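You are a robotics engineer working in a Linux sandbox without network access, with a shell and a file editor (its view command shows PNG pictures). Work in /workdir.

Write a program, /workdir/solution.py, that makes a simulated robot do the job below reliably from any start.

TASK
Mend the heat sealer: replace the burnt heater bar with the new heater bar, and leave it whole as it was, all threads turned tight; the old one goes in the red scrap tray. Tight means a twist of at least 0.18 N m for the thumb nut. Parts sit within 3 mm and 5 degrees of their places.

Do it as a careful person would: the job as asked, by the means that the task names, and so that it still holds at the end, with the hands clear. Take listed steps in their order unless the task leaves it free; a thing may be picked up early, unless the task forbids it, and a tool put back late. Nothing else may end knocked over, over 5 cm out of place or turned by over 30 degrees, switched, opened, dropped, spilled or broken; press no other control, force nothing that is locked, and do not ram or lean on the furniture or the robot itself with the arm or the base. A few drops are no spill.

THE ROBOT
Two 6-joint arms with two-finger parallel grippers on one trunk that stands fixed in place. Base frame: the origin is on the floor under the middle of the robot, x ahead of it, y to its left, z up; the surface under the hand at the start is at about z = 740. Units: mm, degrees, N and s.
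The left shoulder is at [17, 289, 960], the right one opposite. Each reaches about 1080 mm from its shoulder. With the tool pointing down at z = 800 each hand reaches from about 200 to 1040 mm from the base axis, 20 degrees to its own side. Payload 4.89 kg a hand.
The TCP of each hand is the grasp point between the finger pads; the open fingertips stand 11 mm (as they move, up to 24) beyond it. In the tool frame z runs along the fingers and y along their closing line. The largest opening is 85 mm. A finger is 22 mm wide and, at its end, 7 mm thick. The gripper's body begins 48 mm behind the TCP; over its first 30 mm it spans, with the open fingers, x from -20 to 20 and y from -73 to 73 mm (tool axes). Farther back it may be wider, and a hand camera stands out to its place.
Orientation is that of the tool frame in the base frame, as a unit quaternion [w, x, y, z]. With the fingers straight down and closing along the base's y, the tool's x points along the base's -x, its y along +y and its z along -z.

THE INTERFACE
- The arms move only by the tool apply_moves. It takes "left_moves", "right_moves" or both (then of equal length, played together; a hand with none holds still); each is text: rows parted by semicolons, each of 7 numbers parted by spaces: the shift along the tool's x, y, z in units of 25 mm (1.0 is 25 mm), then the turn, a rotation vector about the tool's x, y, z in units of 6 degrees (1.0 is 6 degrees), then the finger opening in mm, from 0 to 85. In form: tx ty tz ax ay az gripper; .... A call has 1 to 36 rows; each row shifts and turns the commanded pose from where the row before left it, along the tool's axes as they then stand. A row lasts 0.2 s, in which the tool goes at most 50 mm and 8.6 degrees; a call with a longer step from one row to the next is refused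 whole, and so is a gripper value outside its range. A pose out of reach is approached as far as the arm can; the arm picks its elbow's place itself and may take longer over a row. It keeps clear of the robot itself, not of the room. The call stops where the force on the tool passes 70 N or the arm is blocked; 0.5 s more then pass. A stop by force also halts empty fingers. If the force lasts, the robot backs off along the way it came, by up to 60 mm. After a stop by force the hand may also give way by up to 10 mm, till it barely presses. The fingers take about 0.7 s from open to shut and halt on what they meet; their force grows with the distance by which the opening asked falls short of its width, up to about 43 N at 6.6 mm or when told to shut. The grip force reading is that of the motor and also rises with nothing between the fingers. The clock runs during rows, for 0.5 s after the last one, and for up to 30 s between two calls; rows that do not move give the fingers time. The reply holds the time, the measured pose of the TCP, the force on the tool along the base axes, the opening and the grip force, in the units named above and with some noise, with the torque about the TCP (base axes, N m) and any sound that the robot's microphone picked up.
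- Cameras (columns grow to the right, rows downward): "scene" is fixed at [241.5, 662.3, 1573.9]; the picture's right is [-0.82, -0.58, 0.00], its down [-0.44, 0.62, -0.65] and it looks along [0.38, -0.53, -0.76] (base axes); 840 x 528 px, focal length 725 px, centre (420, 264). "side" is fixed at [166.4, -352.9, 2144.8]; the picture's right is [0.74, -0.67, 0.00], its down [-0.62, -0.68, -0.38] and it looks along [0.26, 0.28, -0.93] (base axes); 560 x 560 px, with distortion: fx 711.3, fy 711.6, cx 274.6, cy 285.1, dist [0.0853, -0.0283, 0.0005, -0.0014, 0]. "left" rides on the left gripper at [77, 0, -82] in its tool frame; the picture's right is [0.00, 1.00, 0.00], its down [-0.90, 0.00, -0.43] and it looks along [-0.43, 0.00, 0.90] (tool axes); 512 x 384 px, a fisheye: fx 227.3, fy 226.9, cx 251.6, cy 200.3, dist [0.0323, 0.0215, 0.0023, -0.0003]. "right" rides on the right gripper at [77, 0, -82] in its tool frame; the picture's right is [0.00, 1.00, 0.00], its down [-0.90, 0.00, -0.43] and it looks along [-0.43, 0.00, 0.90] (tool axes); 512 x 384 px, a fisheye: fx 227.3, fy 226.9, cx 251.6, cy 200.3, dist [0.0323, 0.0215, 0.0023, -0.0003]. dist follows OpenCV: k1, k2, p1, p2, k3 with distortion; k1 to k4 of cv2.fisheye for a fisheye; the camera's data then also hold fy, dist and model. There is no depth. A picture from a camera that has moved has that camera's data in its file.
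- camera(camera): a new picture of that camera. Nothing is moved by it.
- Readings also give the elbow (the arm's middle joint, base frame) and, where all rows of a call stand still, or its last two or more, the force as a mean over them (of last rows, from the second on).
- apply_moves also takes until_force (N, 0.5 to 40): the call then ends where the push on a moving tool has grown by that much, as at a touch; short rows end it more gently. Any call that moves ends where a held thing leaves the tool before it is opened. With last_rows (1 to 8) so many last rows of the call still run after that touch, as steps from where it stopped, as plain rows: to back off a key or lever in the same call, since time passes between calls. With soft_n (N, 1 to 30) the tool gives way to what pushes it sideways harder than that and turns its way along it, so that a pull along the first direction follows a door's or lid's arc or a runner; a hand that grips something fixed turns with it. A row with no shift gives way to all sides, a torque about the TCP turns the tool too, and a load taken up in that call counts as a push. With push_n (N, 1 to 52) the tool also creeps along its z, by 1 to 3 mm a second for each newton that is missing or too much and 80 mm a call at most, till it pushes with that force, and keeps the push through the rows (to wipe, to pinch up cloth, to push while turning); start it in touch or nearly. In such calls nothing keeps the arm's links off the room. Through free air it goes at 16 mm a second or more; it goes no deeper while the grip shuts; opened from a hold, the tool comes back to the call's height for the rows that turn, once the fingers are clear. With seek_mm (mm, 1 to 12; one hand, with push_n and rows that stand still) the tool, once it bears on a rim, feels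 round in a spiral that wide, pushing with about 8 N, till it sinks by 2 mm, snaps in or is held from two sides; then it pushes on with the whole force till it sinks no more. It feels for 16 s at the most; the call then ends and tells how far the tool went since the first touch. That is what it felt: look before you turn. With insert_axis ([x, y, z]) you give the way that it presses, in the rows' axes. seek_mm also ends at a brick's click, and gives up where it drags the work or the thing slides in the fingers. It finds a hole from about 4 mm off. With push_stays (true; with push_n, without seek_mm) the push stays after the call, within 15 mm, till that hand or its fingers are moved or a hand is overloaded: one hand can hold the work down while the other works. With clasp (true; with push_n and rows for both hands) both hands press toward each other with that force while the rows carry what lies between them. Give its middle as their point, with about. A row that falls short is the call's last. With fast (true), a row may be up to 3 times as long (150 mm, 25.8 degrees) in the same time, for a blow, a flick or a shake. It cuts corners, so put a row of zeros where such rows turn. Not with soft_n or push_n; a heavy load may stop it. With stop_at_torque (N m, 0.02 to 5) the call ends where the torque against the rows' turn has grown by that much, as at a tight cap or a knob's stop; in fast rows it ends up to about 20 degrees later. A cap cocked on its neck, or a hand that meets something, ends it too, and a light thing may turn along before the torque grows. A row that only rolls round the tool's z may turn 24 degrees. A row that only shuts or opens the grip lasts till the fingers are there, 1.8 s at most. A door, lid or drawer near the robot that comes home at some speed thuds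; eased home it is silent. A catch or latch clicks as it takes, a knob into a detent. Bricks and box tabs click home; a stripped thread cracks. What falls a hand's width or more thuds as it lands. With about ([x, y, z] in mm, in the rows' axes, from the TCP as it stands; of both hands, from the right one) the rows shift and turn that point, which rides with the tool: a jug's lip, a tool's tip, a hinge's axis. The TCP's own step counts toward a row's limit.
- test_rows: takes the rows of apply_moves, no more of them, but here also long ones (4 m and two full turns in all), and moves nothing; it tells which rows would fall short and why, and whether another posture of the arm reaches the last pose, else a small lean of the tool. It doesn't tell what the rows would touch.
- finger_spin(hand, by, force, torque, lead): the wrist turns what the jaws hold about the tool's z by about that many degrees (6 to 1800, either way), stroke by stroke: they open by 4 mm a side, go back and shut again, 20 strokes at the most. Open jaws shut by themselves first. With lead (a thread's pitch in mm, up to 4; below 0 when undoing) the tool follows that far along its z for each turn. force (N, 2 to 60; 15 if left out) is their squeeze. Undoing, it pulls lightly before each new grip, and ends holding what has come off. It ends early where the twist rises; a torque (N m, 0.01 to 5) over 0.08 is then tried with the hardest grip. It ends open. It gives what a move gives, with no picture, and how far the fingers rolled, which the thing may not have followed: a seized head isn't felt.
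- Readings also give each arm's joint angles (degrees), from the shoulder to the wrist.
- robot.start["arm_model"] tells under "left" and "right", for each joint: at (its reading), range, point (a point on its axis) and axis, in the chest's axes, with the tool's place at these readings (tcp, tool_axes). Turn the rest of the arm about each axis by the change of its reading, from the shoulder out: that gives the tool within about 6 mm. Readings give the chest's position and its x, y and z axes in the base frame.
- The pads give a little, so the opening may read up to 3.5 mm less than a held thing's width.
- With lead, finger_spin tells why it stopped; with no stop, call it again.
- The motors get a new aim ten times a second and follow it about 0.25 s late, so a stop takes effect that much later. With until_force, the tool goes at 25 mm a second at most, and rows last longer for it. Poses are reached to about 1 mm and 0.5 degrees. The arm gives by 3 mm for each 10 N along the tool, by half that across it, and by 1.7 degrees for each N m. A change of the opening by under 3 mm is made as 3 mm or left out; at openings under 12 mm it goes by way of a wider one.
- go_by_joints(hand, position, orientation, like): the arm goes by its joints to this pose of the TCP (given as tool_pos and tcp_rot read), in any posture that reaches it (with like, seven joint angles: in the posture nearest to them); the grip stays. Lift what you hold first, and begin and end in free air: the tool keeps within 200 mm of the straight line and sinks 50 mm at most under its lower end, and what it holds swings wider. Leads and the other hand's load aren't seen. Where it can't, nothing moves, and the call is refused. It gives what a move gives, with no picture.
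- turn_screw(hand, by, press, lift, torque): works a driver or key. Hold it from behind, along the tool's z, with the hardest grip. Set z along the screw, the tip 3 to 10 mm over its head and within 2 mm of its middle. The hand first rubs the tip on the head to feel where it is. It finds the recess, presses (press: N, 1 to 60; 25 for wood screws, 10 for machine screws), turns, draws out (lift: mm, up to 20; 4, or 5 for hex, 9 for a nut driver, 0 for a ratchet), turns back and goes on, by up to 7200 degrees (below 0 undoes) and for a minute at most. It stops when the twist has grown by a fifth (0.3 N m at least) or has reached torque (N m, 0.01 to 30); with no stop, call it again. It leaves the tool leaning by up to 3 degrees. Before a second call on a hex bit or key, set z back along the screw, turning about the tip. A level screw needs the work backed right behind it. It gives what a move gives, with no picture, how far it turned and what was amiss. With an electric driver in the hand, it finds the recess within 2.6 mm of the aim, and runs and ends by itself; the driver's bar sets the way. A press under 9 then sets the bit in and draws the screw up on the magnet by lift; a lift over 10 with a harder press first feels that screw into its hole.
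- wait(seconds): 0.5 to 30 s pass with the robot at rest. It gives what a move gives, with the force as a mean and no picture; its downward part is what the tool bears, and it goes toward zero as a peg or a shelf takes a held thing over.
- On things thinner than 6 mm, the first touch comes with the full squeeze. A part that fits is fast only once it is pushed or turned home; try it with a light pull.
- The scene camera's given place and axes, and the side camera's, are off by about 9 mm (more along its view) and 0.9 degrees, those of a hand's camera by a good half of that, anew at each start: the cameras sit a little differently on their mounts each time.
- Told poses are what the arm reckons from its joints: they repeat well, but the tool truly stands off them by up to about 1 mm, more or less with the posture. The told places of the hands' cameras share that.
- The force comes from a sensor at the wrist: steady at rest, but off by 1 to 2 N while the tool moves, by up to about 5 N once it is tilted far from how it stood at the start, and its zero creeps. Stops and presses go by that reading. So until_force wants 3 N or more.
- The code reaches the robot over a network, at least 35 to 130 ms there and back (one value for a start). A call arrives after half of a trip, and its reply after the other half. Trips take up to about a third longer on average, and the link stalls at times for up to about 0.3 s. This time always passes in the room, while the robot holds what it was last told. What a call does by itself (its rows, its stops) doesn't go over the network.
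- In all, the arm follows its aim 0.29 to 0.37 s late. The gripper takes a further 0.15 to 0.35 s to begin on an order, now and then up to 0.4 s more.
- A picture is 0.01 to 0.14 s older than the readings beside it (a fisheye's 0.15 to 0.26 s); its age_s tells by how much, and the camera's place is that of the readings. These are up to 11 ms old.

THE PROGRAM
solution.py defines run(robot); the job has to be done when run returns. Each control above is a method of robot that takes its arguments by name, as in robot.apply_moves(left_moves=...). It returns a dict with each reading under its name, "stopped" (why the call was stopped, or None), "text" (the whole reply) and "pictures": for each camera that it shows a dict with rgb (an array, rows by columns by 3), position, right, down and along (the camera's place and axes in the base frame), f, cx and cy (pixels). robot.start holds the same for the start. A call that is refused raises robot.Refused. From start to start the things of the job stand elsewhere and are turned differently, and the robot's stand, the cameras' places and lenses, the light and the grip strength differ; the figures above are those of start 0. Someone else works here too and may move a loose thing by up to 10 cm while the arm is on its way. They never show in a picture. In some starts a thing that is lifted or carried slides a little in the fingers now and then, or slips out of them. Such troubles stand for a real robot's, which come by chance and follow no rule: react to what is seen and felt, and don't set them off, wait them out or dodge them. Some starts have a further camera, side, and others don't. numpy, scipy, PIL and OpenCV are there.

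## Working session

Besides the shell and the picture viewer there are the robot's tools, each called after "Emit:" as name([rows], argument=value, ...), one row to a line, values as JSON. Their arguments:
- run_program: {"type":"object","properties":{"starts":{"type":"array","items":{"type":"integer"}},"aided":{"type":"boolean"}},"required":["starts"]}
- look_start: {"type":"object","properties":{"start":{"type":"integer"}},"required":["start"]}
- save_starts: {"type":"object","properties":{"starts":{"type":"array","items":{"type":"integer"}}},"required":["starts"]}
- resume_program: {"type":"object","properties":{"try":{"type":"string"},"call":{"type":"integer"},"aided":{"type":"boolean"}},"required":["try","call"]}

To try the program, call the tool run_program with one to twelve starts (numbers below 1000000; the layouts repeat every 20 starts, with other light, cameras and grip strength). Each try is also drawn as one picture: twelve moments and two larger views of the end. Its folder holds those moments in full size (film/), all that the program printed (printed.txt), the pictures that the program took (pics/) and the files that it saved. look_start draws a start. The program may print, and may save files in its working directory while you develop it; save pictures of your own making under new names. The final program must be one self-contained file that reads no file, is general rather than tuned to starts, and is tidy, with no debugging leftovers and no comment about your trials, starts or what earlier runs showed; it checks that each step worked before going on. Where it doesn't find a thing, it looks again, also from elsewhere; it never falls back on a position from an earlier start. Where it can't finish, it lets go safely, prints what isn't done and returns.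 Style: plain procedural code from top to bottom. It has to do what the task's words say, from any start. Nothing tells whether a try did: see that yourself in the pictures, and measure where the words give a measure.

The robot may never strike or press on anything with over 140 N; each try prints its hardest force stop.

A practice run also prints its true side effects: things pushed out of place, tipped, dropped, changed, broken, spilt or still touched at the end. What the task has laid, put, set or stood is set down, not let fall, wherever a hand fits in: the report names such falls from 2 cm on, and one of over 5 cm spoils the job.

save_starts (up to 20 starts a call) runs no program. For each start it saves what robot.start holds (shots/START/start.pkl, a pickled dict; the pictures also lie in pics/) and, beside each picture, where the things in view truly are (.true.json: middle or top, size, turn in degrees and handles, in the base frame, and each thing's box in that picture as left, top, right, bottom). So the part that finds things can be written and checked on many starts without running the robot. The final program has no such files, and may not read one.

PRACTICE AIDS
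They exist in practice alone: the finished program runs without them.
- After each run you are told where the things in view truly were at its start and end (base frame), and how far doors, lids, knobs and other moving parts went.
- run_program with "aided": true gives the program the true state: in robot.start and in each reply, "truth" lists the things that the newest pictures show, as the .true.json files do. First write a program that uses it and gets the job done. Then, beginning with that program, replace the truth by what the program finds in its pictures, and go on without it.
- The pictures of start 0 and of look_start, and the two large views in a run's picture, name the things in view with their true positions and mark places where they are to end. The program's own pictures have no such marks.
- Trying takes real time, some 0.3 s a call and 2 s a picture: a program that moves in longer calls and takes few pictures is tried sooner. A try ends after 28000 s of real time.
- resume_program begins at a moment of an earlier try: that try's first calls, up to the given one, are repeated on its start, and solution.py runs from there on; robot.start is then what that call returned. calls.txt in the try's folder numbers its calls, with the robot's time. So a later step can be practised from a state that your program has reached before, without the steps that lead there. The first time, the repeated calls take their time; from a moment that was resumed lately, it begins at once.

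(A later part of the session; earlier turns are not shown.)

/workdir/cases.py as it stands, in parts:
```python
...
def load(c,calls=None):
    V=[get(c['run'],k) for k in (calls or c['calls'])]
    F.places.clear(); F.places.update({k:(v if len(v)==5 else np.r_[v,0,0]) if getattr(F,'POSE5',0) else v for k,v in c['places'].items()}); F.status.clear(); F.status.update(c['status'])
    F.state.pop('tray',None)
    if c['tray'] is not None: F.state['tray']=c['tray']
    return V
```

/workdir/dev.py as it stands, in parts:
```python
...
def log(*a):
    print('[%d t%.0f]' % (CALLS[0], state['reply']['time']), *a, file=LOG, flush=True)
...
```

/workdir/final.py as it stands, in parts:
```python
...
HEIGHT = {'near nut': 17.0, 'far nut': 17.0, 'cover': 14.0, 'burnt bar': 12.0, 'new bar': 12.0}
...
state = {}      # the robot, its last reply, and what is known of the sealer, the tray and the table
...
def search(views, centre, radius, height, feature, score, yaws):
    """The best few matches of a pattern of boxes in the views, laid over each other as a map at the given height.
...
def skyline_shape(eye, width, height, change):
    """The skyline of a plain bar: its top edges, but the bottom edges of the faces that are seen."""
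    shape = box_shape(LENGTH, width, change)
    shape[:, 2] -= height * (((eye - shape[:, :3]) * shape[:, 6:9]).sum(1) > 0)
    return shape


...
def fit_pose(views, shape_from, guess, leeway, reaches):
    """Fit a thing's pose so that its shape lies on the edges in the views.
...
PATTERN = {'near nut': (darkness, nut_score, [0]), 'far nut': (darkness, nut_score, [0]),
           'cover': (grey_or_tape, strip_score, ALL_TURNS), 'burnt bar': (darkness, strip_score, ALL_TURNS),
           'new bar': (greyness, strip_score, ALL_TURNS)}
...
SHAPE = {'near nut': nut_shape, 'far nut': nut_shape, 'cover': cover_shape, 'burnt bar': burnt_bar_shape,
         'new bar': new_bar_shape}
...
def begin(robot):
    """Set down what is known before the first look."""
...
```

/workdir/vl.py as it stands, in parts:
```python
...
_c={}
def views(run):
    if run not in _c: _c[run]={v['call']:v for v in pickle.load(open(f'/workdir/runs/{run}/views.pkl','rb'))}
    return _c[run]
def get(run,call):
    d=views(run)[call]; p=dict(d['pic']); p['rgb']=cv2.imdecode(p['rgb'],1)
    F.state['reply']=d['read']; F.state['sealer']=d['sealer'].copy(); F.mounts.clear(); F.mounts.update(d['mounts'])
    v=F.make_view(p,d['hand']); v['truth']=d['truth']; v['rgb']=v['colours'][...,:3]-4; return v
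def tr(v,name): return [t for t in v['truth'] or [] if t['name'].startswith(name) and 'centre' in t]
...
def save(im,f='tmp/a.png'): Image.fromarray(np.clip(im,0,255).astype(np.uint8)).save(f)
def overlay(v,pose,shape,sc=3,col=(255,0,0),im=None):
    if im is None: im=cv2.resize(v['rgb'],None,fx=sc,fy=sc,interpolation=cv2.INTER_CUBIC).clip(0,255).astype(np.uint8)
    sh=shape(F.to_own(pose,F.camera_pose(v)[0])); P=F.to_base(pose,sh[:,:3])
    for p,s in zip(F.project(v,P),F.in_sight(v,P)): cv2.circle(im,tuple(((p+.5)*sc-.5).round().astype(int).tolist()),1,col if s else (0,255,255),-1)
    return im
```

```bash
cd /workdir; sed -n '/^\[270 /,/^\[288 /p' runs/021_start3/log.txt | cut -c1-220 | grep -v camera | head -40; echo ...; sed -n '/^\[333 /,/^\[356 /p' runs/021_start3/log.txt | cut -c1-220 | grep -v camera | head -60; grep -l "leant" runs/0*/log.txt
```

```text
[270 t570] r n24 {'until_force': 12} [517.1, -238.4, 835.1] e [-0.3 -0.8 -1.3] yaw-0.2 F [0.9, 0.3, -0.4] T [-0.06, 0.14, 0.02] w 13.1  
[270 t570] >> turn_over (right)
[271 t573] r n11  [400.8, -260.5, 852.0] e [0.3 0.2 0.5] yaw-0.3 F [0.6, 0.4, 0.3] T [-0.07, 0.12, 0.02] w 13.1  
[272 t575] r n8  [400.1, -260.4, 851.2] e [-0.4  0.3 -0.3] yaw0.5 F [1.0, 3.0, 0.3] T [-0.33, 0.09, 0.09] w 13.1  
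[273 t577] l n2  [330.3, 559.3, 1059.2] e [ 0.1 -0.1  0.1] yaw-0.0 F [0.2, -0.4, 0.6] T [0.06, 0.03, -0.01] w 39.2  
[274 t584] l n29  [448.3, -159.3, 933.1] e [-0.4 -0.9  0.3] yaw-0.0 F [0.5, -0.1, 0.9] T [0.03, 0.1, 0.0] w 39.2  
[275 t586] l n8  [448.6, -207.8, 883.0] e [-0.   0.1 -0.3] yaw-0.1 F [1.3, -2.9, 2.2] T [0.5, 0.19, -0.11] w 39.2  
[276 t588] l n10 {'until_force': 6} [448.2, -236.0, 855.2] e [-0.3  0.2  0.2] yaw-0.1 F [1.4, -3.0, 3.1] T [0.59, 0.19, -0.11] w 39.2  
[277 t590] l n2  [448.1, -236.0, 855.2] e [-0.3  0.1  0.1] yaw-0.1 F [1.5, -3.1, 3.8] T [0.5, 0.17, -0.09] w 23.2  
[278 t592] r n2  [399.9, -260.6, 851.3] e [-0.4 -0.  -0. ] yaw0.5 F [0.4, 2.9, -0.1] T [-0.24, 0.02, 0.03] w 28.8  
[279 t593] r n4  [399.9, -296.7, 886.9] e [-0.4 -0.7  0.3] yaw0.5 F [0.8, 3.1, 0.5] T [-0.31, 0.08, 0.06] w 28.8  
[280 t598] r n19  [330.1, -560.4, 1060.0] e [ 0.1 -0.4  0. ] yaw0.1 F [0.2, 0.8, -0.1] T [-0.14, 0.03, 0.01] w 28.8  
[280 t598] >> lay_aside (left)
[281 t601] l n13  [566.3, -241.0, 796.5] e [-0.2 -0.4  0.1] yaw-0.5 F [0.9, 0.0, 0.3] T [0.01, 0.1, 0.01] w 23.2  
[282 t603] l n6 {'until_force': 6} [566.1, -241.9, 775.1] e [-0.2 -0.9  1.7] yaw-0.6 F [0.6, 0.2, 0.5] T [-0.04, 0.07, 0.03] w 23.2  ['the left forearm leant on something, up to 11 N']
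[283 t605] l n8 {'until_force': 5} [565.9, -243.1, 766.7] e [-0.4 -2.1  5.3] yaw-0.6 F [1.2, 0.0, 2.2] T [-0.06, 0.35, 0.04] w 23.2  ['the left forearm leant on something, up to 26 N']
[283 t605]    set_down (left, [ 518.53 -240.45  739.9 ], -0.15) -> 0.30
[284 t606] l n2  [565.8, -243.1, 765.2] e [-0.5 -2.1  3.8] yaw-0.5 F [0.3, 0.0, 1.2] T [-0.01, 0.05, -0.01] w 32.0  ['the left forearm leant on something, up to 26 N']
[284 t606]    note (cover, laid aside, [ 517.9  -242.62  754.2    -0.57]) -> None
[285 t608] l n4  [566.6, -240.8, 796.1] e [ 0.2  0.1 -0.3] yaw-0.3 F [0.8, 0.1, 0.2] T [-0.01, 0.14, -0.01] w 32.0  ['the left forearm leant on something, up to 25 N']
[285 t608]    lay_aside  -> None
[286 t609] l n4  [566.5, -241.0, 845.8] e [-0.1 -0.3 -0.4] yaw-0.3 F [0.7, 0.2, 0.4] T [-0.04, 0.09, 0.01] w 32.0  
[287 t616] l n33  [329.1, 559.0, 1061.7] e [-0.9 -1.   1.7] yaw0.1 F [0.8, -0.4, 0.7] T [0.07, 0.1, 0.01] w 32.0  
[287 t616]    turn_over  -> None
[287 t616] >> find_part (right, cover)
[287 t616] >> inspect (right, cover, [ 517.9  -242.62  754.2    -0.57    0.  ])
[288 t618] r n2  [329.7, -560.5, 1059.6] e [-0.4 -0.1 -0.4] yaw0.1 F [0.5, 0.7, 0.5] T [-0.1, 0.08, 0.01] w 44.8  
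...
[333 t709] r n7  [523.8, -325.4, 798.4] e [ 0.1 -1.  -0.3] yaw-3.2 F [0.4, 0.5, 0.7] T [-0.08, 0.06, 0.04] w 31.7  
[334 t710] r n3  [523.6, -324.3, 795.4] e [-0.1  0.1  0.7] yaw-2.7 F [1.0, 0.5, 1.1] T [-0.07, 0.14, 0.04] w 31.7  
[335 t713] r n10 {'until_force': 6} [524.2, -324.1, 766.2] e [ 0.5  0.2 -0.2] yaw-2.7 F [-0.1, 0.5, 0.2] T [-0.09, 0.0, 0.01] w 31.7  
[335 t713]    reach_round (right, cover, [ 523.7 -324.4  766.4], -3.00) -> None
[336 t714] r n2  [524.2, -324.1, 766.3] e [ 0.5  0.2 -0.1] yaw-2.7 F [-0.2, 0.6, 1.5] T [-0.09, -0.07, 0.02] w 23.2  
[337 t720] r n24 {'until_force': 12} [523.7, -324.1, 835.1] e [ 0.   0.2 -1.3] yaw-2.7 F [0.6, 1.3, 0.3] T [-0.19, 0.11, 0.02] w 23.2  
[337 t720] >> turn_over (right)
[338 t723] r n14  [393.8, -252.6, 855.6] e [-0.   0.1  0.6] yaw-3.4 F [0.3, 0.5, 0.5] T [-0.1, 0.07, 0.01] w 23.2  
[339 t726] r n8  [393.5, -252.9, 854.2] e [-0.3 -0.2 -0.8] yaw-3.4 F [0.9, 3.0, 0.2] T [-0.34, 0.08, 0.06] w 23.2  
[340 t727] l n2  [329.0, 558.9, 1061.8] e [-0.1 -0.1  0.1] yaw0.1 F [0.8, -0.2, 0.8] T [-0.01, 0.14, -0.01] w 28.8  
[341 t734] l n29  [448.0, -153.4, 928.9] e [ 0.2 -0.1 -0.3] yaw-3.6 F [0.9, -0.2, 1.1] T [0.01, 0.11, -0.01] w 28.8  
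[342 t736] l n8  [444.8, -202.8, 880.0] e [-0.1 -0.1  0.3] yaw-2.9 F [1.6, -3.0, 3.0] T [0.54, 0.17, -0.16] w 28.8  
[343 t739] l n11 {'until_force': 6} [443.7, -231.4, 852.5] e [ 0.5 -0.5  1.1] yaw-2.9 F [2.2, -3.2, 2.7] T [0.56, 0.21, -0.22] w 28.8  
[344 t740] l n2  [443.5, -231.1, 851.4] e [ 0.1  0.1 -0.6] yaw-3.1 F [2.1, -3.4, 3.0] T [0.81, 0.08, -0.22] w 13.1  
[345 t742] r n2  [394.6, -253.0, 854.8] e [ 0.9 -0.2  0.2] yaw-3.3 F [0.8, 3.0, 0.9] T [-0.38, 0.07, 0.07] w 38.9  
[346 t744] r n4  [391.5, -288.0, 889.9] e [-0.1  0.1 -0.1] yaw-3.4 F [1.1, 2.9, 0.3] T [-0.29, 0.1, 0.08] w 38.9  
[347 t748] r n19  [328.9, -559.5, 1060.0] e [-1.1  0.5  0. ] yaw-0.2 F [0.7, 0.7, 0.9] T [-0.12, 0.11, 0.02] w 38.9  
[347 t748] >> lay_aside (left)
[348 t752] l n19  [571.4, -327.0, 796.6] e [-0.3  0.2  0.2] yaw-3.6 F [0.8, 0.1, 0.6] T [-0.01, 0.09, -0.01] w 13.1  
[349 t754] l n6 {'until_force': 6} [571.5, -327.5, 773.4] e [ 0.1 -0.5 -0. ] yaw-3.6 F [1.2, -0.4, 0.8] T [0.04, 0.16, -0.02] w 13.1  
[350 t756] l n8 {'until_force': 5} [571.9, -327.7, 767.0] e [ 0.5 -0.7  5.6] yaw-3.6 F [1.5, 0.1, 2.1] T [0.0, 0.13, 0.0] w 13.1 stopped in row 8 (left hand): the force on the tool changed by as much 
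[350 t756]    set_down (left, [ 523.82 -324.36  739.9 ], -3.38) -> 0.60
[351 t758] l n2  [571.9, -327.7, 767.0] e [0. 0. 0.] yaw-3.6 F [1.5, 0.0, 1.6] T [0.0, 0.2, -0.01] w 31.7  
[351 t758]    note (cover, laid aside, [ 523.99 -324.73  754.5    -3.55]) -> None
[352 t759] l n4  [571.7, -326.8, 801.8] e [-0.1  0.8 -0.2] yaw-3.6 F [0.8, 0.1, 0.8] T [-0.02, 0.09, -0.01] w 31.7  
[352 t759]    lay_aside  -> None
[353 t761] l n4  [571.9, -327.2, 852.0] e [ 0.4 -0.6  0.2] yaw-3.6 F [1.0, -0.2, 0.8] T [0.02, 0.12, -0.02] w 31.7  
[354 t762] l n36  [571.2, -326.0, 915.1] e [ 241.2 -886.  -144.9] yaw-3.6 F [0.8, -0.2, 1.0] T [0.03, 0.09, -0.02] w 31.7  
[354 t762]    turn_over  -> None
[354 t762] >> find_part (right, cover)
[354 t762] >> inspect (right, cover, [ 523.99 -324.73  754.5    -3.55    0.  ])
[355 t763] r n2  [329.0, -559.4, 1060.0] e [0.1 0.1 0. ] yaw-0.2 F [0.6, 0.5, 0.8] T [-0.1, 0.11, 0.01] w 44.8  
[356 t766] r n22  [450.9, -336.2, 1060.0] e [-73.1 -11.5 227.5] yaw-3.3 F [-0.1, 0.1, 1.0] T [-0.03, 0.01, 0.04] w 44.8  
runs/021_start3/log.txt
```

View /workdir/runs/021_start3/film.png

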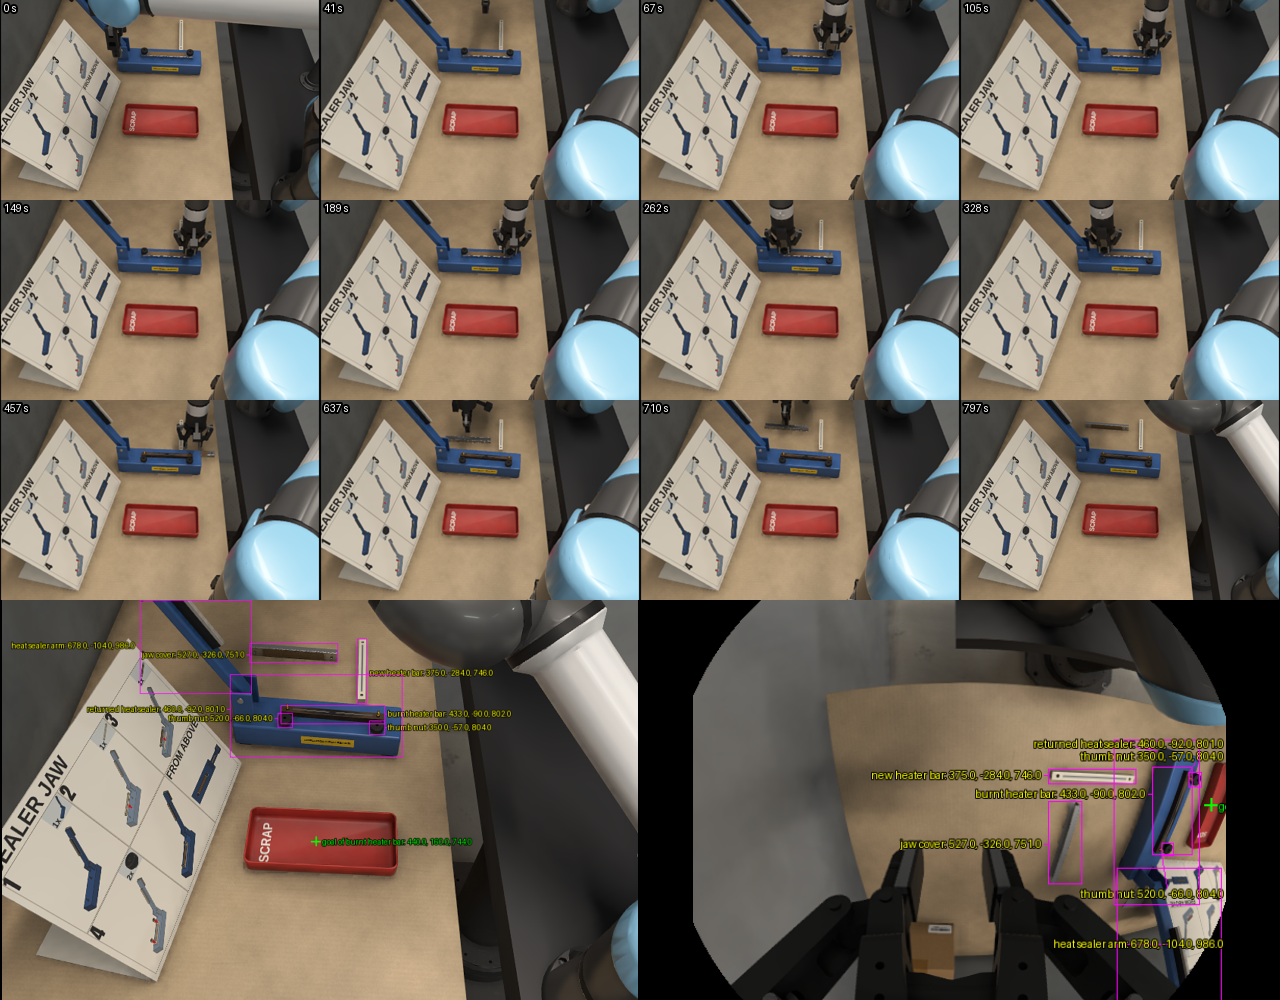

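```bash
cd /workdir; cat > t24.py <<'E'
import pickle,numpy as np,glob
from scipy.spatial.transform import Rotation as R
from scipy.optimize import least_squares
np.set_printoptions(precision=0,suppress=True,linewidth=170)
S=pickle.load(open('shots/3/start.pkl','rb'))
M=S['arm_model']
def fk(h,q):
    m=M[h]; J=m['joints'] if 'joints' in m else m
    T=np.eye(4); pts=[]
    for j,a in zip(J,q):
        pts.append((T@np.r_[j['point'],1])[:3])
        r=R.from_rotvec(np.radians(a-j['at'])*np.array(j['axis'])).as_matrix(); A=np.eye(4);A[:3,:3]=r;A[:3,3]=j['point']-r@j['point']; T=T@A
    return np.array(pts)+[0,0,960],(T@np.r_[m['tcp'],1])[:3]+[0,0,960],T[:3,:3]
if __name__=='__main__':
    print(M['left'])
    V=pickle.load(open('runs/021_start3/views.pkl','rb'))
    r=V[-1]['read']; print(V[-1]['call'],{k:v for k,v in r.items() if 'left' in k})
E
python3 t24.py
```

```text
{'at': [17.38, 8.67, 0.0, 90.67, 99.37, 89.98, 17.37], 'range': [[-170.0, 170.0], [-95.0, 112.0], [0.0, 0.0], [2.0, 164.0], [-66.0, 273.0], [-170.0, 170.0], [-175.0, 175.0]], 'point': [[60.0, 420.0, 0.0], [18.8, 288.3, 0.0], [18.8, 288.3, 0.0], [119.0, 394.2, 420.1], [488.2, 278.7, 356.5], [450.3, 157.5, 356.5], [545.7, 127.6, 256.6]], 'axis': [[0.0, 0.0, -1.0], [0.2986, 0.9544, 0.0], [0.0, 0.0, 0.0], [0.2986, 0.9544, 0.0], [-0.2986, -0.9544, 0.0], [0.9544, -0.2986, 0.0005], [-0.0004, 0.0004, 1.0]], 'slides': [False, False, False, False, False, False, False], 'tcp': [545.8, 127.5, 114.5], 'tool_axes': [[-1.0, 0.0001, -0.0004], [0.0001, 1.0, -0.0004], [0.0004, -0.0004, -1.0]]}
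357 {'left_tool_pos': [571.3, -325.8, 914.6], 'left_tcp_rot': [0.002, 0.031, 1.0, -0.002], 'left_wrist_force': [1.0, -0.1, 0.9], 'left_torque': [0.01, 0.13, -0.01], 'left_grip_width': 31.7, 'left_grasp_force': 0.1, 'left_joint angles': [47.0, 75.6, 0.0, 1.1, 77.0, 90.0, 43.6], 'left_elbow': [334.9, 114.0, 1066.1]}
```

```bash
cd /workdir; cat > t25.py <<'E'
from vl import *
ims=[]
for run,n in (('021_start11',5),('021_start15',5)):
    V=views(run); calls=sorted(V)[-n:]
    for c in calls:
        v=get(run,c); s=F.state['sealer']
        p,sh=F.fit_pose([v],F.sealer_shape,s,[5,5,0,2,0],(12,5,2)); print(run,c,v['tool_place'],p-s,round(sh,2))
        if c in calls[1:3]: ims.append(overlay(v,p,F.sealer_shape,sc=1))
save(np.vstack([np.hstack(ims[:2]),np.hstack(ims[2:])]))
E
python3 t25.py; ./lg.sh 021_start11 330 375 | cut -c1-170
```

```text
021_start11 439 [521.8  -0.6 862.1] [0.05 0.14 0.   0.04 0.  ] 0.44
021_start11 441 [521.8  -0.6 862.1] [0.06 0.13 0.   0.04 0.  ] 0.44
021_start11 443 [521.5  -0.9 961.6] [-0.17 -0.15  0.    0.04  0.  ] 0.54
021_start11 445 [522.5  -0.5 862.1] [0.05 0.11 0.   0.04 0.  ] 0.44
021_start11 447 [521.7  -0.9 862.3] [0.09 0.19 0.   0.05 0.  ] 0.44
021_start15 766 [ 572.5 -100.8  861.2] [-0.05  0.31  0.    0.07  0.  ] 0.51
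021_start15 768 [ 571.9 -100.3  862. ] [-0.19  0.29  0.    0.08  0.  ] 0.49
021_start15 770 [ 571.9 -100.2  961.6] [0.03 0.05 0.   0.03 0.  ] 0.55
021_start15 772 [ 571.9 -100.4  861.1] [-0.79  0.33  0.    0.01  0.  ] 0.5
021_start15 774 [ 571.9 -100.5  861.2] [-0.38  0.21  0.    0.04  0.  ] 0.49
[333] spot_part -> ([ 614.2 -196.7 754.2 -0.1 0. ], True)
[337] r n8 {uf: 6} [614.1, -196.5, 767.1] yaw-0.1 F [0.2, 0.1, 0.3] w 32.0
[339] r n3 {uf: 12} [613.8, -196.5, 775] yaw-0.1 F [0.3, 0.3, -1.1] w 22.8
[339] >> seat_strip (right, cover)
[341] cam jaw[521, -1, 843]y-90.0 t0
[341] held_pose (view, cover) -> [519.9 -0.7 869.2 0.9 -10.9]
[341] >> lay_aside (right)
[343] r n6 {uf: 6} [530.8, -128.6, 773.7] yaw-0.1 F [-0.7, 0, -0.3] w 22.8
[344] r n8 {uf: 5} [531.3, -128.4, 767.2] yaw-0.0 F [-0.2, 0.3, -0.5] w 22.8 STOP7
[346] >> fit_strip (right, cover)
[349] cam jaw[531, -128, 747]y-90.0 t0
[352] spot_part -> ([ 531.5 -128.9 754.2 0.0 0. ], True)
[356] r n8 {uf: 6} [531.8, -129.4, 765.7] yaw0.0 F [0, 0.3, 0.2] w 32.4
[358] r n3 {uf: 12} [531.8, -129.3, 773.9] yaw0.0 F [-0.3, 0.2, -0.6] w 22.8
[358] >> seat_strip (right, cover)
[359] >> fit_strip (right, cover)
[362] cam jaw[523, -33, 803]y-90.0 t0
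[362] spot_sealer (view, [529.9 -0.8 796.2 -0.0 0. ], 150) -> (0.6, [534.1 2.8 796.2 -4. 0. ])
[364] spot_sealer (view, [529.9 -0.8 796.2 -0.0 0. ], 150) -> (0.6, [528.0 1.2 796.2 -4. 0. ])
[366] spot_sealer (view, [529.9 -0.8 796.2 -0.0 0. ], 150) -> (0.7, [525.9 5.1 796.2 0. 0. ])
[368] spot_sealer (view, [529.9 -0.8 796.2 -0.0 0. ], 150) -> (0.6, [528.2 3.2 796.2 -4. 0. ])
[370] spot_sealer (view, [529.9 -0.8 796.2 -0.0 0. ], 150) -> (0.6, [530.2 3.1 796.2 -4. 0. ])
[370] >> fit_strip (right, cover)
[373] spot_sealer (view, [529.9 -0.8 796.2 -0.0 0. ], 150) -> (0.6, [534.1 2.8 796.2 -4. 0. ])
[375] spot_sealer (view, [529.9 -0.8 796.2 -0.0 0. ], 150) -> (0.6, [534.1 2.8 796.2 -4. 0. ])
```

View /workdir/tmp/a.png

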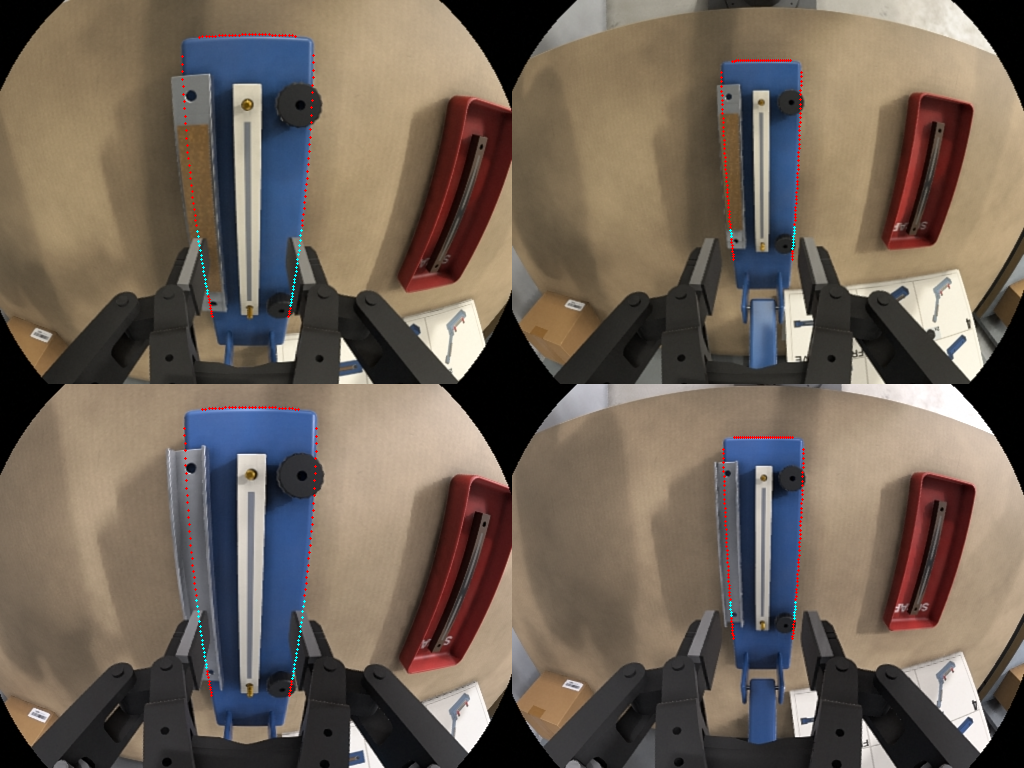

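```bash
cd /workdir; ./lg.sh 021_start15 194 330 | cut -c1-150 | head -50; echo; ./lg.sh 021_start4 270 340 | cut -c1-150 | head -30
```

```text
[194] r n10 {uf: 12} [579.8, -100.7, 851.6] yaw0.1 F [-0.7, 0.2, -0.8] w 22.8
[194] >> lay_aside (right)
[196] INDUCED DROP cover
[196] >> take_off (right, cover)
[199] cam jaw[579, -104, 812]y-90.0 t39
[202] is_seated (right, cover) -> False
[202] >> survey (right, cover, [ 579.4 -164.1 753.4 0.2 0. ])
[205] cam bur[580, -99, 802]y-90.0 t0
[212] spot_part -> ([582.4 -96.1 821.4 0. 0. ], False)
[214] spot_part -> ([582.4 -96.1 821.4 0. 0. ], False)
[221] r n10 {uf: 6} [582.8, -96.3, 835] yaw0.2 F [-1.3, -1.2, 4.5] w 32.9
[223] >> take_off (right, cover)
[229] is_seated (right, cover) -> False
[229] >> survey (right, cover, [582.4 -95.9 821.4 0.0 0. ])
[239] spot_part -> ([ 579.9 -100.1 809.4 0.1 0. ], True)
[239] >> drag_clear (right, cover, [ 579.9 -100.1 809.4 0.1 0. ])
[239] plan_drag (cover, [ 579.9 -100.1 809.4 0.1 0. ]) -> [-60. -0.1 0. ]
[242] r n17 {uf: 4} [580.9, -99.7, 833.1] yaw0.1 F [-0.2, 0.2, 0.7] w 0.0 STOP15
[243] r n17 {push_n: 7} [522.5, -99.6, 833.5] yaw0.1 F [3.3, 0.2, 5.8] w 0.0
[247] cam bur[579, -100, 802]y-90.0 t0 jaw[579, -100, 803]y-90.0 t0
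[247] spot_part -> ([567.9 -98.2 821.4 0. 0. ], False)
[249] spot_part -> ([ 575.9 -100.2 821.4 0. 0. ], False)
[251] spot_part -> ([ 581.9 -100.2 809.4 0. 0. ], False)
[251] >> survey (right, cover, [ 519.9 -100.2 809.4 0.1 0. ])
[261] spot_part -> ([579.0 -99.9 809.4 0.1 0. ], True)
[261] >> drag_clear (right, cover, [579.0 -99.9 809.4 0.1 0. ])
[261] plan_drag (cover, [579.0 -99.9 809.4 0.1 0. ]) -> [-60. -0.1 0. ]
[264] r n17 {uf: 4} [578.9, -100.4, 833.1] yaw0.3 F [-0.7, -0.2, 1.1] w 0.0 STOP16
[265] r n17 {push_n: 7} [520.7, -100.3, 833.1] yaw0.3 F [3, -0.1, 6.4] w 0.0
[269] spot_part -> ([569.0 -98.0 821.4 0. 0. ], False)
[271] spot_part -> ([ 583.0 -100.0 809.4 0. 0. ], False)
[273] spot_part -> ([ 583.0 -100.0 809.4 0. 0. ], False)
[273] >> survey (right, cover, [ 519.0 -100.0 809.4 0.1 0. ])
[283] spot_part -> (None, False)
[286] spot_part -> ([ 582.0 -100.3 809.4 0. 0. ], False)
[289] spot_part -> (None, False)
[289] >> survey (right, cover, [ 580.1 -280.3 1015.4 ])
[299] spot_part -> (None, False)
[302] spot_part -> ([582.1 -99.3 809.4 0. 0. ], False)
[305] spot_part -> (None, False)
[308] spot_part -> (None, False)
[308] >> survey (right, cover, [ 599.4 -100.2 1015.4 ])
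[318] spot_part -> ([ 582.4 -100.2 809.4 0. 0. ], False)
[321] spot_part -> (None, False)
[324] spot_part -> (None, False)
[327] spot_part -> (None, False)
[330] spot_part -> (None, False)
[330] >> survey (right, cover, [ 598.7 69.7 1015.4 ])

[270] l n24 {uf: 12} [523.8, -35.2, 903.1] yaw-3.3 F [0.5, 0.2, -1.3] w 12.0
[270] >> lay_aside (left, ([527.8 78.2 740.5 ], [467.8 77.8 740.5 ], [587.8 82.5 740.5 ]))
[272] INDUCED DROP burnt bar
[272] >> scrap (left, burnt bar)
[275] cam bur[530, 90, 748]y73.0 t90 thu[446, 76, 748]y88.0 t180 thu[608, 142, 748]y-84.0 t0
[281] is_seated (left, burnt bar) -> False
[281] >> survey (left, burnt bar, [527.8 78.0 752.5 0.4 0. ])
[291] spot_part -> ([528.3 151.0 754.5 0. 0. ], False)
[293] spot_part -> ([532.1 146.8 754.5 -3. 0. ], False)
[293] >> drag_clear (left, burnt bar, [532.1 146.8 754.5 -3. 0. ])
[293] plan_drag (burnt bar, [532.1 146.8 754.5 -3. 0. ]) -> [ -8.1 -12.5 0. ]
[296] l n17 {uf: 4} [529.7, 143.4, 771.2] yaw12.2 F [0.8, 0.7, 0.4] w 0.0
[300] spot_part -> ([532.1 144.8 754.5 0. 0. ], False)
[300] >> survey (left, burnt bar, [532.1 146.8 754.5 -3. 0. ])
[310] spot_part -> ([534.1 149.1 754.5 -3. 0. ], False)
[312] spot_part -> ([532.1 145.1 754.5 0. 0. ], False)
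[315] spot_part -> ([529.5 91.8 752.5 -35.3 0. ], True)
[317] spot_part -> ([521.5 151.8 754.5 0. 0. ], False)
[319] spot_part -> ([533.4 149.2 754.5 -3. 0. ], False)
[321] spot_part -> ([533.4 145.2 754.5 0. 0. ], False)
[324] spot_part -> ([523.0 151.3 766.5 0. 0. ], False)
[326] spot_part -> ([532.9 148.8 754.5 -3. 0. ], False)
[328] spot_part -> ([532.9 148.8 754.5 -3. 0. ], False)
[328] >> survey (left, burnt bar, [ 527.4 130.1 1016.5 ])
[338] spot_part -> ([533.5 149.5 754.5 -3. 0. ], False)
[340] spot_part -> ([531.4 147.6 754.5 -3. 0. ], False)
```

```bash
cd /workdir; cat > t25.py <<'E'
from vl import *
ims=[]
print(sorted(c for c in views('021_start15') if 195<c<250))
for run,c in (('021_start15',199),('021_start15',226),('021_start15',229),('021_start4',291),('021_start4',315),('021_start4',286)):
    c=min(views(run),key=lambda k:abs(k-c)); v=get(run,c); print(c,[(t['name'],t['centre'],t.get('tilt')) for t in v['truth'] if 'centre' in t and t['name'][:3] in('jaw','bur')])
    if run.endswith('15'):
        seat=np.r_[F.state['sealer'][:2],F.state['sealer'][2]+14,F.state['sealer'][3],0]
        p,sh=F.fit_pose([v],F.cover_shape,seat,[3,3,4,1,2],(8,4,2)); print(p-seat,sh)
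    ims.append(v['rgb'])
save(np.vstack([np.hstack(ims[:3]),np.hstack(ims[3:])]))
E
python3 t25.py
```

```text
[199, 202, 205, 207, 209, 212, 214, 217, 226, 229, 232, 234, 236, 239, 247, 249]
199 [('jaw cover', [579.0, -104.0, 812.0], 39)]
[ -3.43 -28.95  41.6    9.39  15.8 ] 0.48214285714285715
226 [('jaw cover', [580.0, -100.0, 803.0], 0)]
[-0.18 -0.72  2.94  0.89  1.4 ] 0.875
229 [('jaw cover', [580.0, -100.0, 803.0], 0)]
[0.16 0.54 2.8  0.   1.38] 0.546875
291 [('jaw cover', [531.0, -357.0, 747.0], 0), ('burnt heater bar', [530.0, 90.0, 748.0], 90)]
315 [('jaw cover', [531.0, -357.0, 747.0], 0), ('burnt heater bar', [530.0, 90.0, 748.0], 90)]
286 [('jaw cover', [531.0, -357.0, 747.0], 0), ('burnt heater bar', [530.0, 90.0, 748.0], 90)]
```

View /workdir/tmp/a.png

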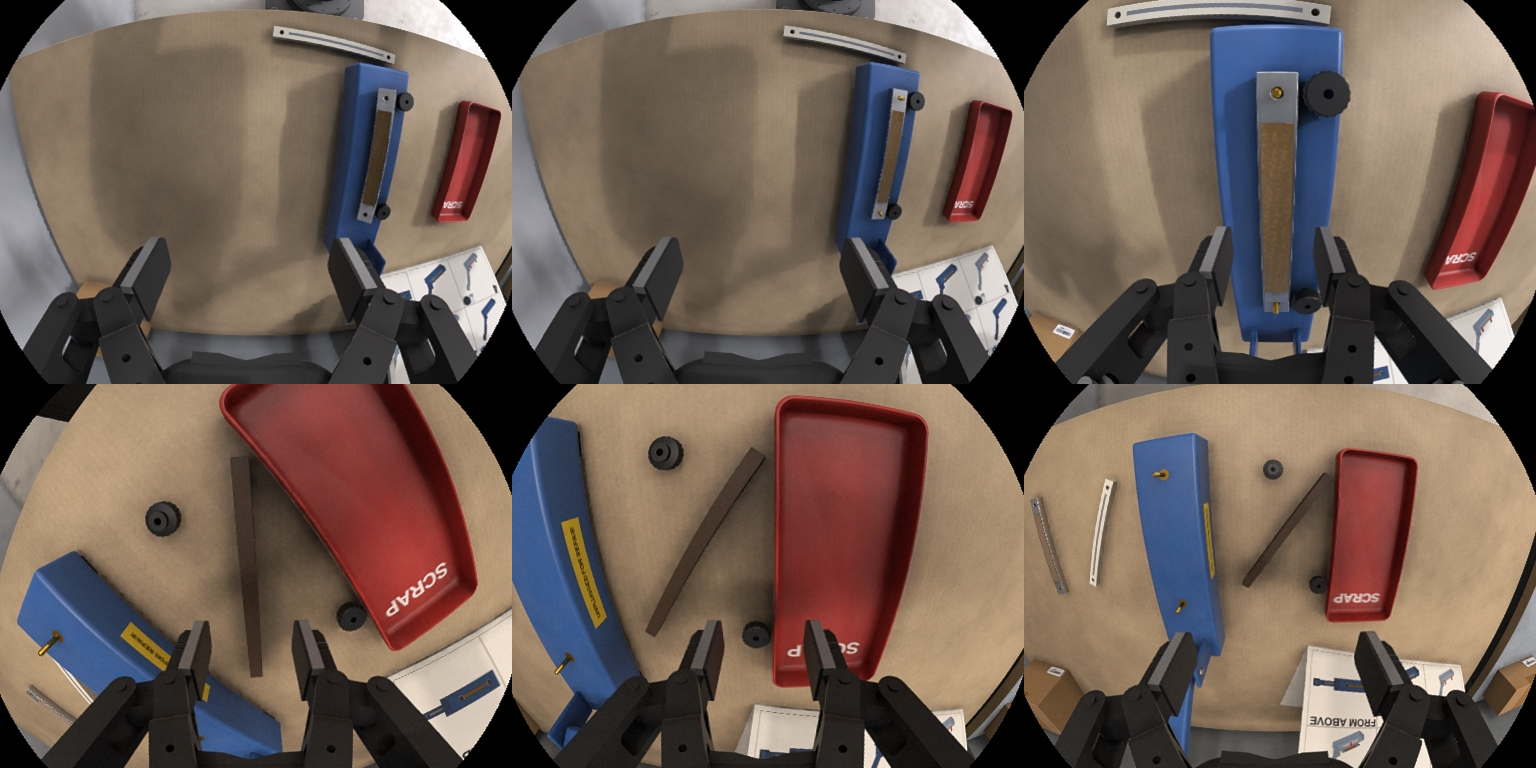

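```bash
cd /workdir; cat > t25.py <<'E'
from vl import *
F.begin(type('R',(),{'start':views('021_start4')[291]['read']}))
for c in (286,291,293,300,315,317):
    v=get('021_start4',c); F.state['tray']=np.array([541,210,755,0,0.])
    for h in (9,21):
        print(c,h,[(round(s,2),p[[0,1,3]].round().tolist()) for s,p in F.search([v],[530,100],90,740+h,*F.PATTERN['burnt bar'])][:3])
    for w,hh in ((16,12),(12,16)):
        print('   ',w,F.fit_pose([v],lambda e:F.skyline_shape(e,w,hh,F.LIGHTER),[530,90,740.5+hh,-35,0],[5,5,0,3,0],(7,4,2)))
v=get('021_start15',229); s=F.state['sealer']; print(s)
s2,sh=F.fit_pose([v],F.sealer_shape,s,[5,5,0,2,0],(12,5,2)); print(s2,sh)
seat=np.r_[s2[:2],s2[2]+14,s2[3],0]
for lee,re in (([3,3,4,1,2],(8,4,2)),([2,2,2,1,1],(4,2,2)),([3,3,0,1,0],(4,2,2))):
    p,sh=F.fit_pose([v],F.cover_shape,seat,lee,re); print(p-seat,sh)
p,sh=F.fit_pose([v],F.cover_shape,seat,[3,3,4,1,2],(8,4,2))
save(overlay(v,p,F.cover_shape,sc=4)[200:1400,700:1400])
E
python3 t25.py; grep -h "spot_tray\|find_tray" runs/021_start4/log.txt | head -3;  grep -h "is_seated (right, [cn][oe][vw]" runs/0{17,18,19,21}*/log.txt | awk '{print $5,$6,$NF}' | sort | uniq -c
```

```text
286 9 [(1.46, [526.0, 150.0, 0.0]), (1.3, [552.0, 150.0, 0.0]), (1.11, [528.0, 94.0, -39.0])]
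286 21 [(1.47, [522.0, 148.0, 0.0]), (1.38, [550.0, 148.0, 0.0]), (1.23, [524.0, 95.0, -36.0])]
    16 (array([528.79,  90.88, 752.5 , -36.42,   0.  ]), np.float64(0.4625))
    12 (array([528.46,  90.42, 756.5 , -35.4 ,   0.  ]), np.float64(0.9))
291 9 [(1.67, [526.0, 150.0, 0.0]), (1.28, [534.0, 92.0, -39.0]), (1.17, [553.0, 149.0, 6.0])]
291 21 [(1.68, [524.0, 150.0, 0.0]), (1.34, [525.0, 96.0, -36.0]), (0.83, [504.0, 147.0, -3.0])]
    16 (array([529.28,  92.01, 752.5 , -35.32,   0.  ]), np.float64(0.4166666666666667))
    12 (array([528.7 ,  90.54, 756.5 , -35.28,   0.  ]), np.float64(0.85))
293 9 [(1.46, [534.0, 144.0, 0.0]), (0.97, [514.0, 147.0, 3.0]), (0.95, [558.0, 150.0, 0.0])]
293 21 [(1.37, [518.0, 150.0, 0.0]), (1.16, [545.0, 149.0, 3.0]), (0.64, [569.0, 148.0, -3.0])]
    16 (array([529.69,  91.69, 752.5 , -35.28,   0.  ]), np.float64(0.6428571428571429))
    12 (array([528.81,  90.41, 756.5 , -35.31,   0.  ]), np.float64(0.8214285714285714))
300 9 [(1.32, [533.0, 148.0, -3.0]), (1.0, [513.0, 149.0, 3.0]), (0.94, [557.0, 149.0, -3.0])]
300 21 [(1.35, [518.0, 147.0, -3.0]), (1.12, [544.0, 152.0, 0.0]), (0.67, [567.0, 150.0, -3.0])]
    16 (array([529.99,  91.45, 752.5 , -35.28,   0.  ]), np.float64(0.6111111111111112))
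    12 (array([529.09,  90.25, 756.5 , -35.26,   0.  ]), np.float64(0.7857142857142857))
315 9 [(1.35, [533.0, 148.0, -3.0]), (1.08, [529.0, 93.0, -39.0]), (0.97, [557.0, 149.0, -3.0])]
315 21 [(1.28, [525.0, 148.0, -3.0]), (1.14, [548.0, 152.0, 0.0]), (1.11, [522.0, 96.0, -39.0])]
    16 (array([529.59,  91.82, 752.5 , -35.33,   0.  ]), np.float64(0.5714285714285714))
    12 (array([529.06,  90.57, 756.5 , -35.34,   0.  ]), np.float64(1.0))
317 9 [(1.63, [522.0, 152.0, 0.0]), (1.4, [541.0, 151.0, 6.0]), (1.17, [534.0, 92.0, -39.0])]
317 21 [(1.45, [523.0, 152.0, 3.0]), (1.3, [529.0, 96.0, -39.0]), (0.73, [510.0, 105.0, -30.0])]
    16 (array([529.38,  92.05, 752.5 , -35.31,   0.  ]), np.float64(0.375))
    12 (array([528.81,  90.42, 756.5 , -35.34,   0.  ]), np.float64(0.8375))
[ 579.42 -100.46  795.4     0.2     0.  ]
[ 579.41 -100.33  795.4     0.22    0.  ] 0.8636363636363636
[ 0.17  0.42  2.8  -0.02  1.38] 0.546875
[ 0.18  0.43  2.76 -0.01  1.34] 0.546875
[0.44 0.26 0.   0.09 0.  ] 0.4625
[231 t470]    spot_tray (view) -> True
[248 t499]    spot_tray (view) -> True
[278 t556]    spot_tray (view) -> True
     37 cover) -> False
     14 cover) -> True
     16 new bar) False
     13 new bar) Truegrep: runs/018*/log.txt: No such file or directory
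```

View /workdir/tmp/a.png

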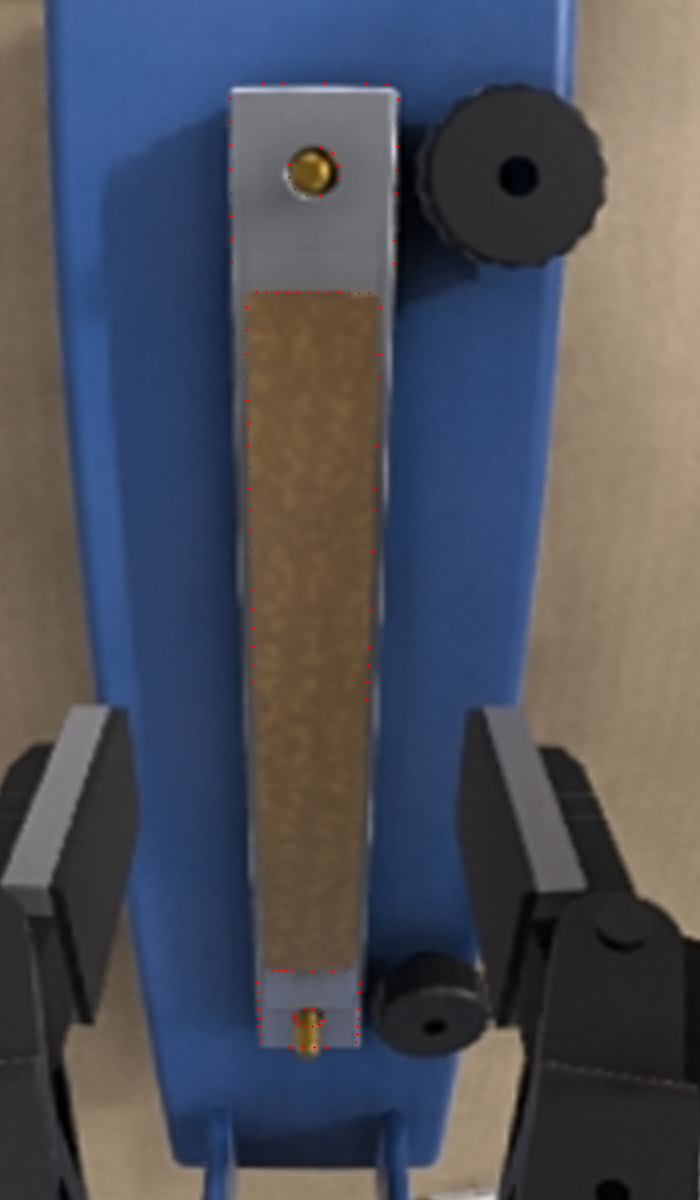

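```bash
cd /workdir; cat > t26.py <<'E'
from vl import *
import glob,re,os,vl
rows=[]
for d in sorted(glob.glob('runs/01[5-9]_*')+glob.glob('runs/02*_*')):
    if not os.path.exists(d+'/views.pkl'): continue
    run=d[5:]
    for l in open(d+'/log.txt'):
        m=re.match(r'\[(\d+) t\d+\] +is_seated \((\w+), (cover|new bar|burnt bar)\) -> (\w+)',l)
        if not m or int(m[1]) not in views(run): continue
        v=get(run,int(m[1])); part=m[3]
        t=tr(v,{'cover':'jaw','new bar':'new','burnt bar':'bur'}[part])
        s,_=F.fit_pose([v],F.sealer_shape,F.state['sealer'],[5,5,0,2,0],(12,5,2))
        seat=np.r_[s[:2],s[2]+F.HEIGHT[part],s[3],0]
        p,sh=F.fit_pose([v],F.SHAPE[part],seat,[3,3,4,1,2],(8,4,2))
        truly=bool(t) and np.linalg.norm(np.array(t[0]['centre'])-[*s[:2],802.5])<4
        if truly or sh>0.3 and np.abs(p-seat).max()<6: print(run,m[1],part,m[4],'T' if truly else 'f',t[0]['centre'][2] if t else '',p-seat,round(sh,2),round(s[2],1))
    vl._c.clear()
E
python3 t26.py
```

```text
016_start0 253 new bar True T 802.0 [ 0.62 -0.16  1.44 -0.12  0.68] 0.88 795.4
016_start0 309 cover True T 803.0 [-0.22  0.25  2.26  0.06  1.09] 0.78 795.4
016_start3 224 burnt bar True T 802.0 [-0.09 -0.79 -0.42 -0.11 -0.17] 0.56 796.0
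016_start3 293 new bar True T 802.0 [ 0.31  0.45  0.61  0.1  -0.13] 0.85 796.0
016_start3 307 cover False f 747.0 [ 0.56 -0.01 -0.16 -0.53  0.78] 0.41 796.0
016_start3 324 cover False f 747.0 [0.57 0.41 0.01 0.02 0.92] 0.39 796.0
016_start3 341 cover False f 747.0 [ 0.6   0.35  0.37 -0.13  1.16] 0.39 796.0
016_start3 366 cover True T 803.0 [ 0.38 -0.16  1.06 -0.18  0.1 ] 0.86 796.0
016_start4 244 new bar True T 802.0 [ 0.25  0.33  0.45  0.17 -0.01] 0.88 796.3
016_start4 266 cover True T 803.0 [-0.07  0.28  0.62  0.1   0.12] 0.85 796.3
016_start9 249 new bar True T 802.0 [-0.3   0.03  1.27 -0.03  0.61] 0.85 796.0
016_start9 271 cover True T 803.0 [-0.03  0.01  1.26 -0.06  0.34] 0.89 796.0
019_start1 260 new bar True T 802.0 [0.26 0.14 1.05 0.15 0.34] 0.9 796.5
019_start1 277 cover False f 747.0 [ 0.82 -0.22  2.07 -0.06  2.29] 0.34 796.5
019_start1 309 cover False f 747.0 [ 0.64 -0.21  3.26 -0.07  2.82] 0.32 796.5
019_start1 348 cover True T 804.0 [0.14 0.57 1.82 0.18 0.02] 0.86 796.5
019_start10 636 new bar True T 802.0 [-0.02  0.23  1.62  0.01  0.22] 0.92 796.1
019_start10 660 cover True T 803.0 [ 0.66 -0.13  2.01 -0.34  0.41] 0.92 796.1
019_start13 331 new bar True T 802.0 [ 0.51 -0.13  0.52 -0.12  0.26] 0.88 796.0
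019_start13 348 cover False f 747.0 [ 0.48 -1.06  0.25 -1.19  1.07] 0.32 796.0
019_start13 372 cover False f 747.0 [ 0.45 -0.23 -0.87 -0.19  0.58] 0.46 796.0
019_start13 422 cover True T 803.0 [-0.41 -0.22  0.83 -0.08  0.27] 0.82 796.0
019_start2 383 new bar True T 802.0 [ 0.51  0.24  0.03  0.28 -0.37] 0.94 796.2
019_start2 407 cover True T 803.0 [ 0.58 -0.24  1.09  0.09  0.18] 0.89 796.2
019_start6 369 new bar True T 802.0 [-0.01 -0.45  1.82 -0.06  0.4 ] 0.9 795.7
019_start6 386 cover False f 747.0 [ 0.43 -1.4   2.91 -1.04  2.46] 0.36 795.7
019_start6 420 cover True T 803.0 [ 0.44 -0.05  2.01  0.04  0.39] 0.88 795.7
019_start7 192 cover True T 803.0 [ 0.28 -0.03  1.41 -0.22  0.25] 0.9 796.0
019_start8 353 new bar True T 802.0 [ 0.57 -0.04  1.32  0.08  0.13] 0.9 795.8
019_start8 377 cover True T 803.0 [0.01 0.29 1.36 0.27 0.31] 0.88 795.8
020_start1 19 cover True T 803.0 [-0.29  0.7   0.99  0.12  0.08] 0.89 796.5
021_start11 202 cover True T 803.0 [-0.35  0.24  2.8  -0.12  1.74] 0.59 796.2
021_start11 327 new bar True T 802.0 [ 0.27 -0.28  0.82 -0.18  0.62] 0.88 796.2
021_start15 229 cover False T 803.0 [ 0.17  0.42  2.8  -0.02  1.38] 0.55 795.4
021_start15 529 cover True T 803.0 [-0.42  0.52  2.23 -0.09  1.18] 0.59 795.4
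021_start15 647 new bar True T 802.0 [-0.17 -0.46  0.99  0.03  0.5 ] 0.9 795.4
021_start15 662 cover False f 747.0 [ 0.13 -0.49  1.43  0.01  2.2 ] 0.41 795.4
021_start15 668 cover False f 747.0 [ 0.16 -0.52  1.04 -0.04  1.72] 0.46 795.4
021_start17 530 new bar True T 802.0 [-0.06  0.03  0.97 -0.24  0.13] 0.88 795.9
021_start17 554 cover True T 803.0 [-0.37 -0.08  0.68 -0.46  0.17] 0.86 795.9
021_start4 1371 new bar True T 802.0 [-0.07  0.61  0.4  -0.01  0.31] 0.9 796.5
021_start4 1388 cover False f 751.0 [-0.12  0.53 -1.34 -0.01  0.13] 0.43 796.5
021_start4 1394 cover False f 751.0 [-0.1   0.25 -1.69 -0.43  0.07] 0.41 796.5
021_start4 1517 cover True T 803.0 [-0.03  0.21  0.64  0.39  0.02] 0.85 796.5
021_start6 338 new bar True T 802.0 [0.33 0.09 1.87 0.38 0.41] 0.85 795.8
021_start6 362 cover True T 803.0 [ 0.57  0.34  2.1  -0.05  0.48] 0.85 795.8
021_start7 343 new bar True T 802.0 [ 0.2  -0.    1.31  0.26  0.13] 0.92 795.9
021_start7 360 cover False f 747.0 [0.48 0.95 0.34 1.49 0.99] 0.3 795.9
021_start7 390 cover False f 747.0 [ 1.11 -0.76  3.03 -0.95  2.81] 0.32 795.9
021_start7 396 cover False f 747.0 [ 0.45 -0.05  1.37  0.21  1.42] 0.46 795.9
021_start7 493 cover True T 803.0 [0.18 0.34 1.07 0.31 0.04] 0.88 795.9
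021_start9 354 new bar True T 802.0 [0.31 0.   1.41 0.12 0.39] 0.9 796.3
021_start9 421 cover False f 747.0 [ 0.35  0.17  2.24 -0.08  2.1 ] 0.43 796.3
021_start9 427 cover False f 747.0 [ 0.32  0.09  2.31 -0.13  2.2 ] 0.41 796.3
021_start9 463 cover True T 804.0 [-0.3  -0.44  2.    0.34  0.62] 0.9 796.3
```

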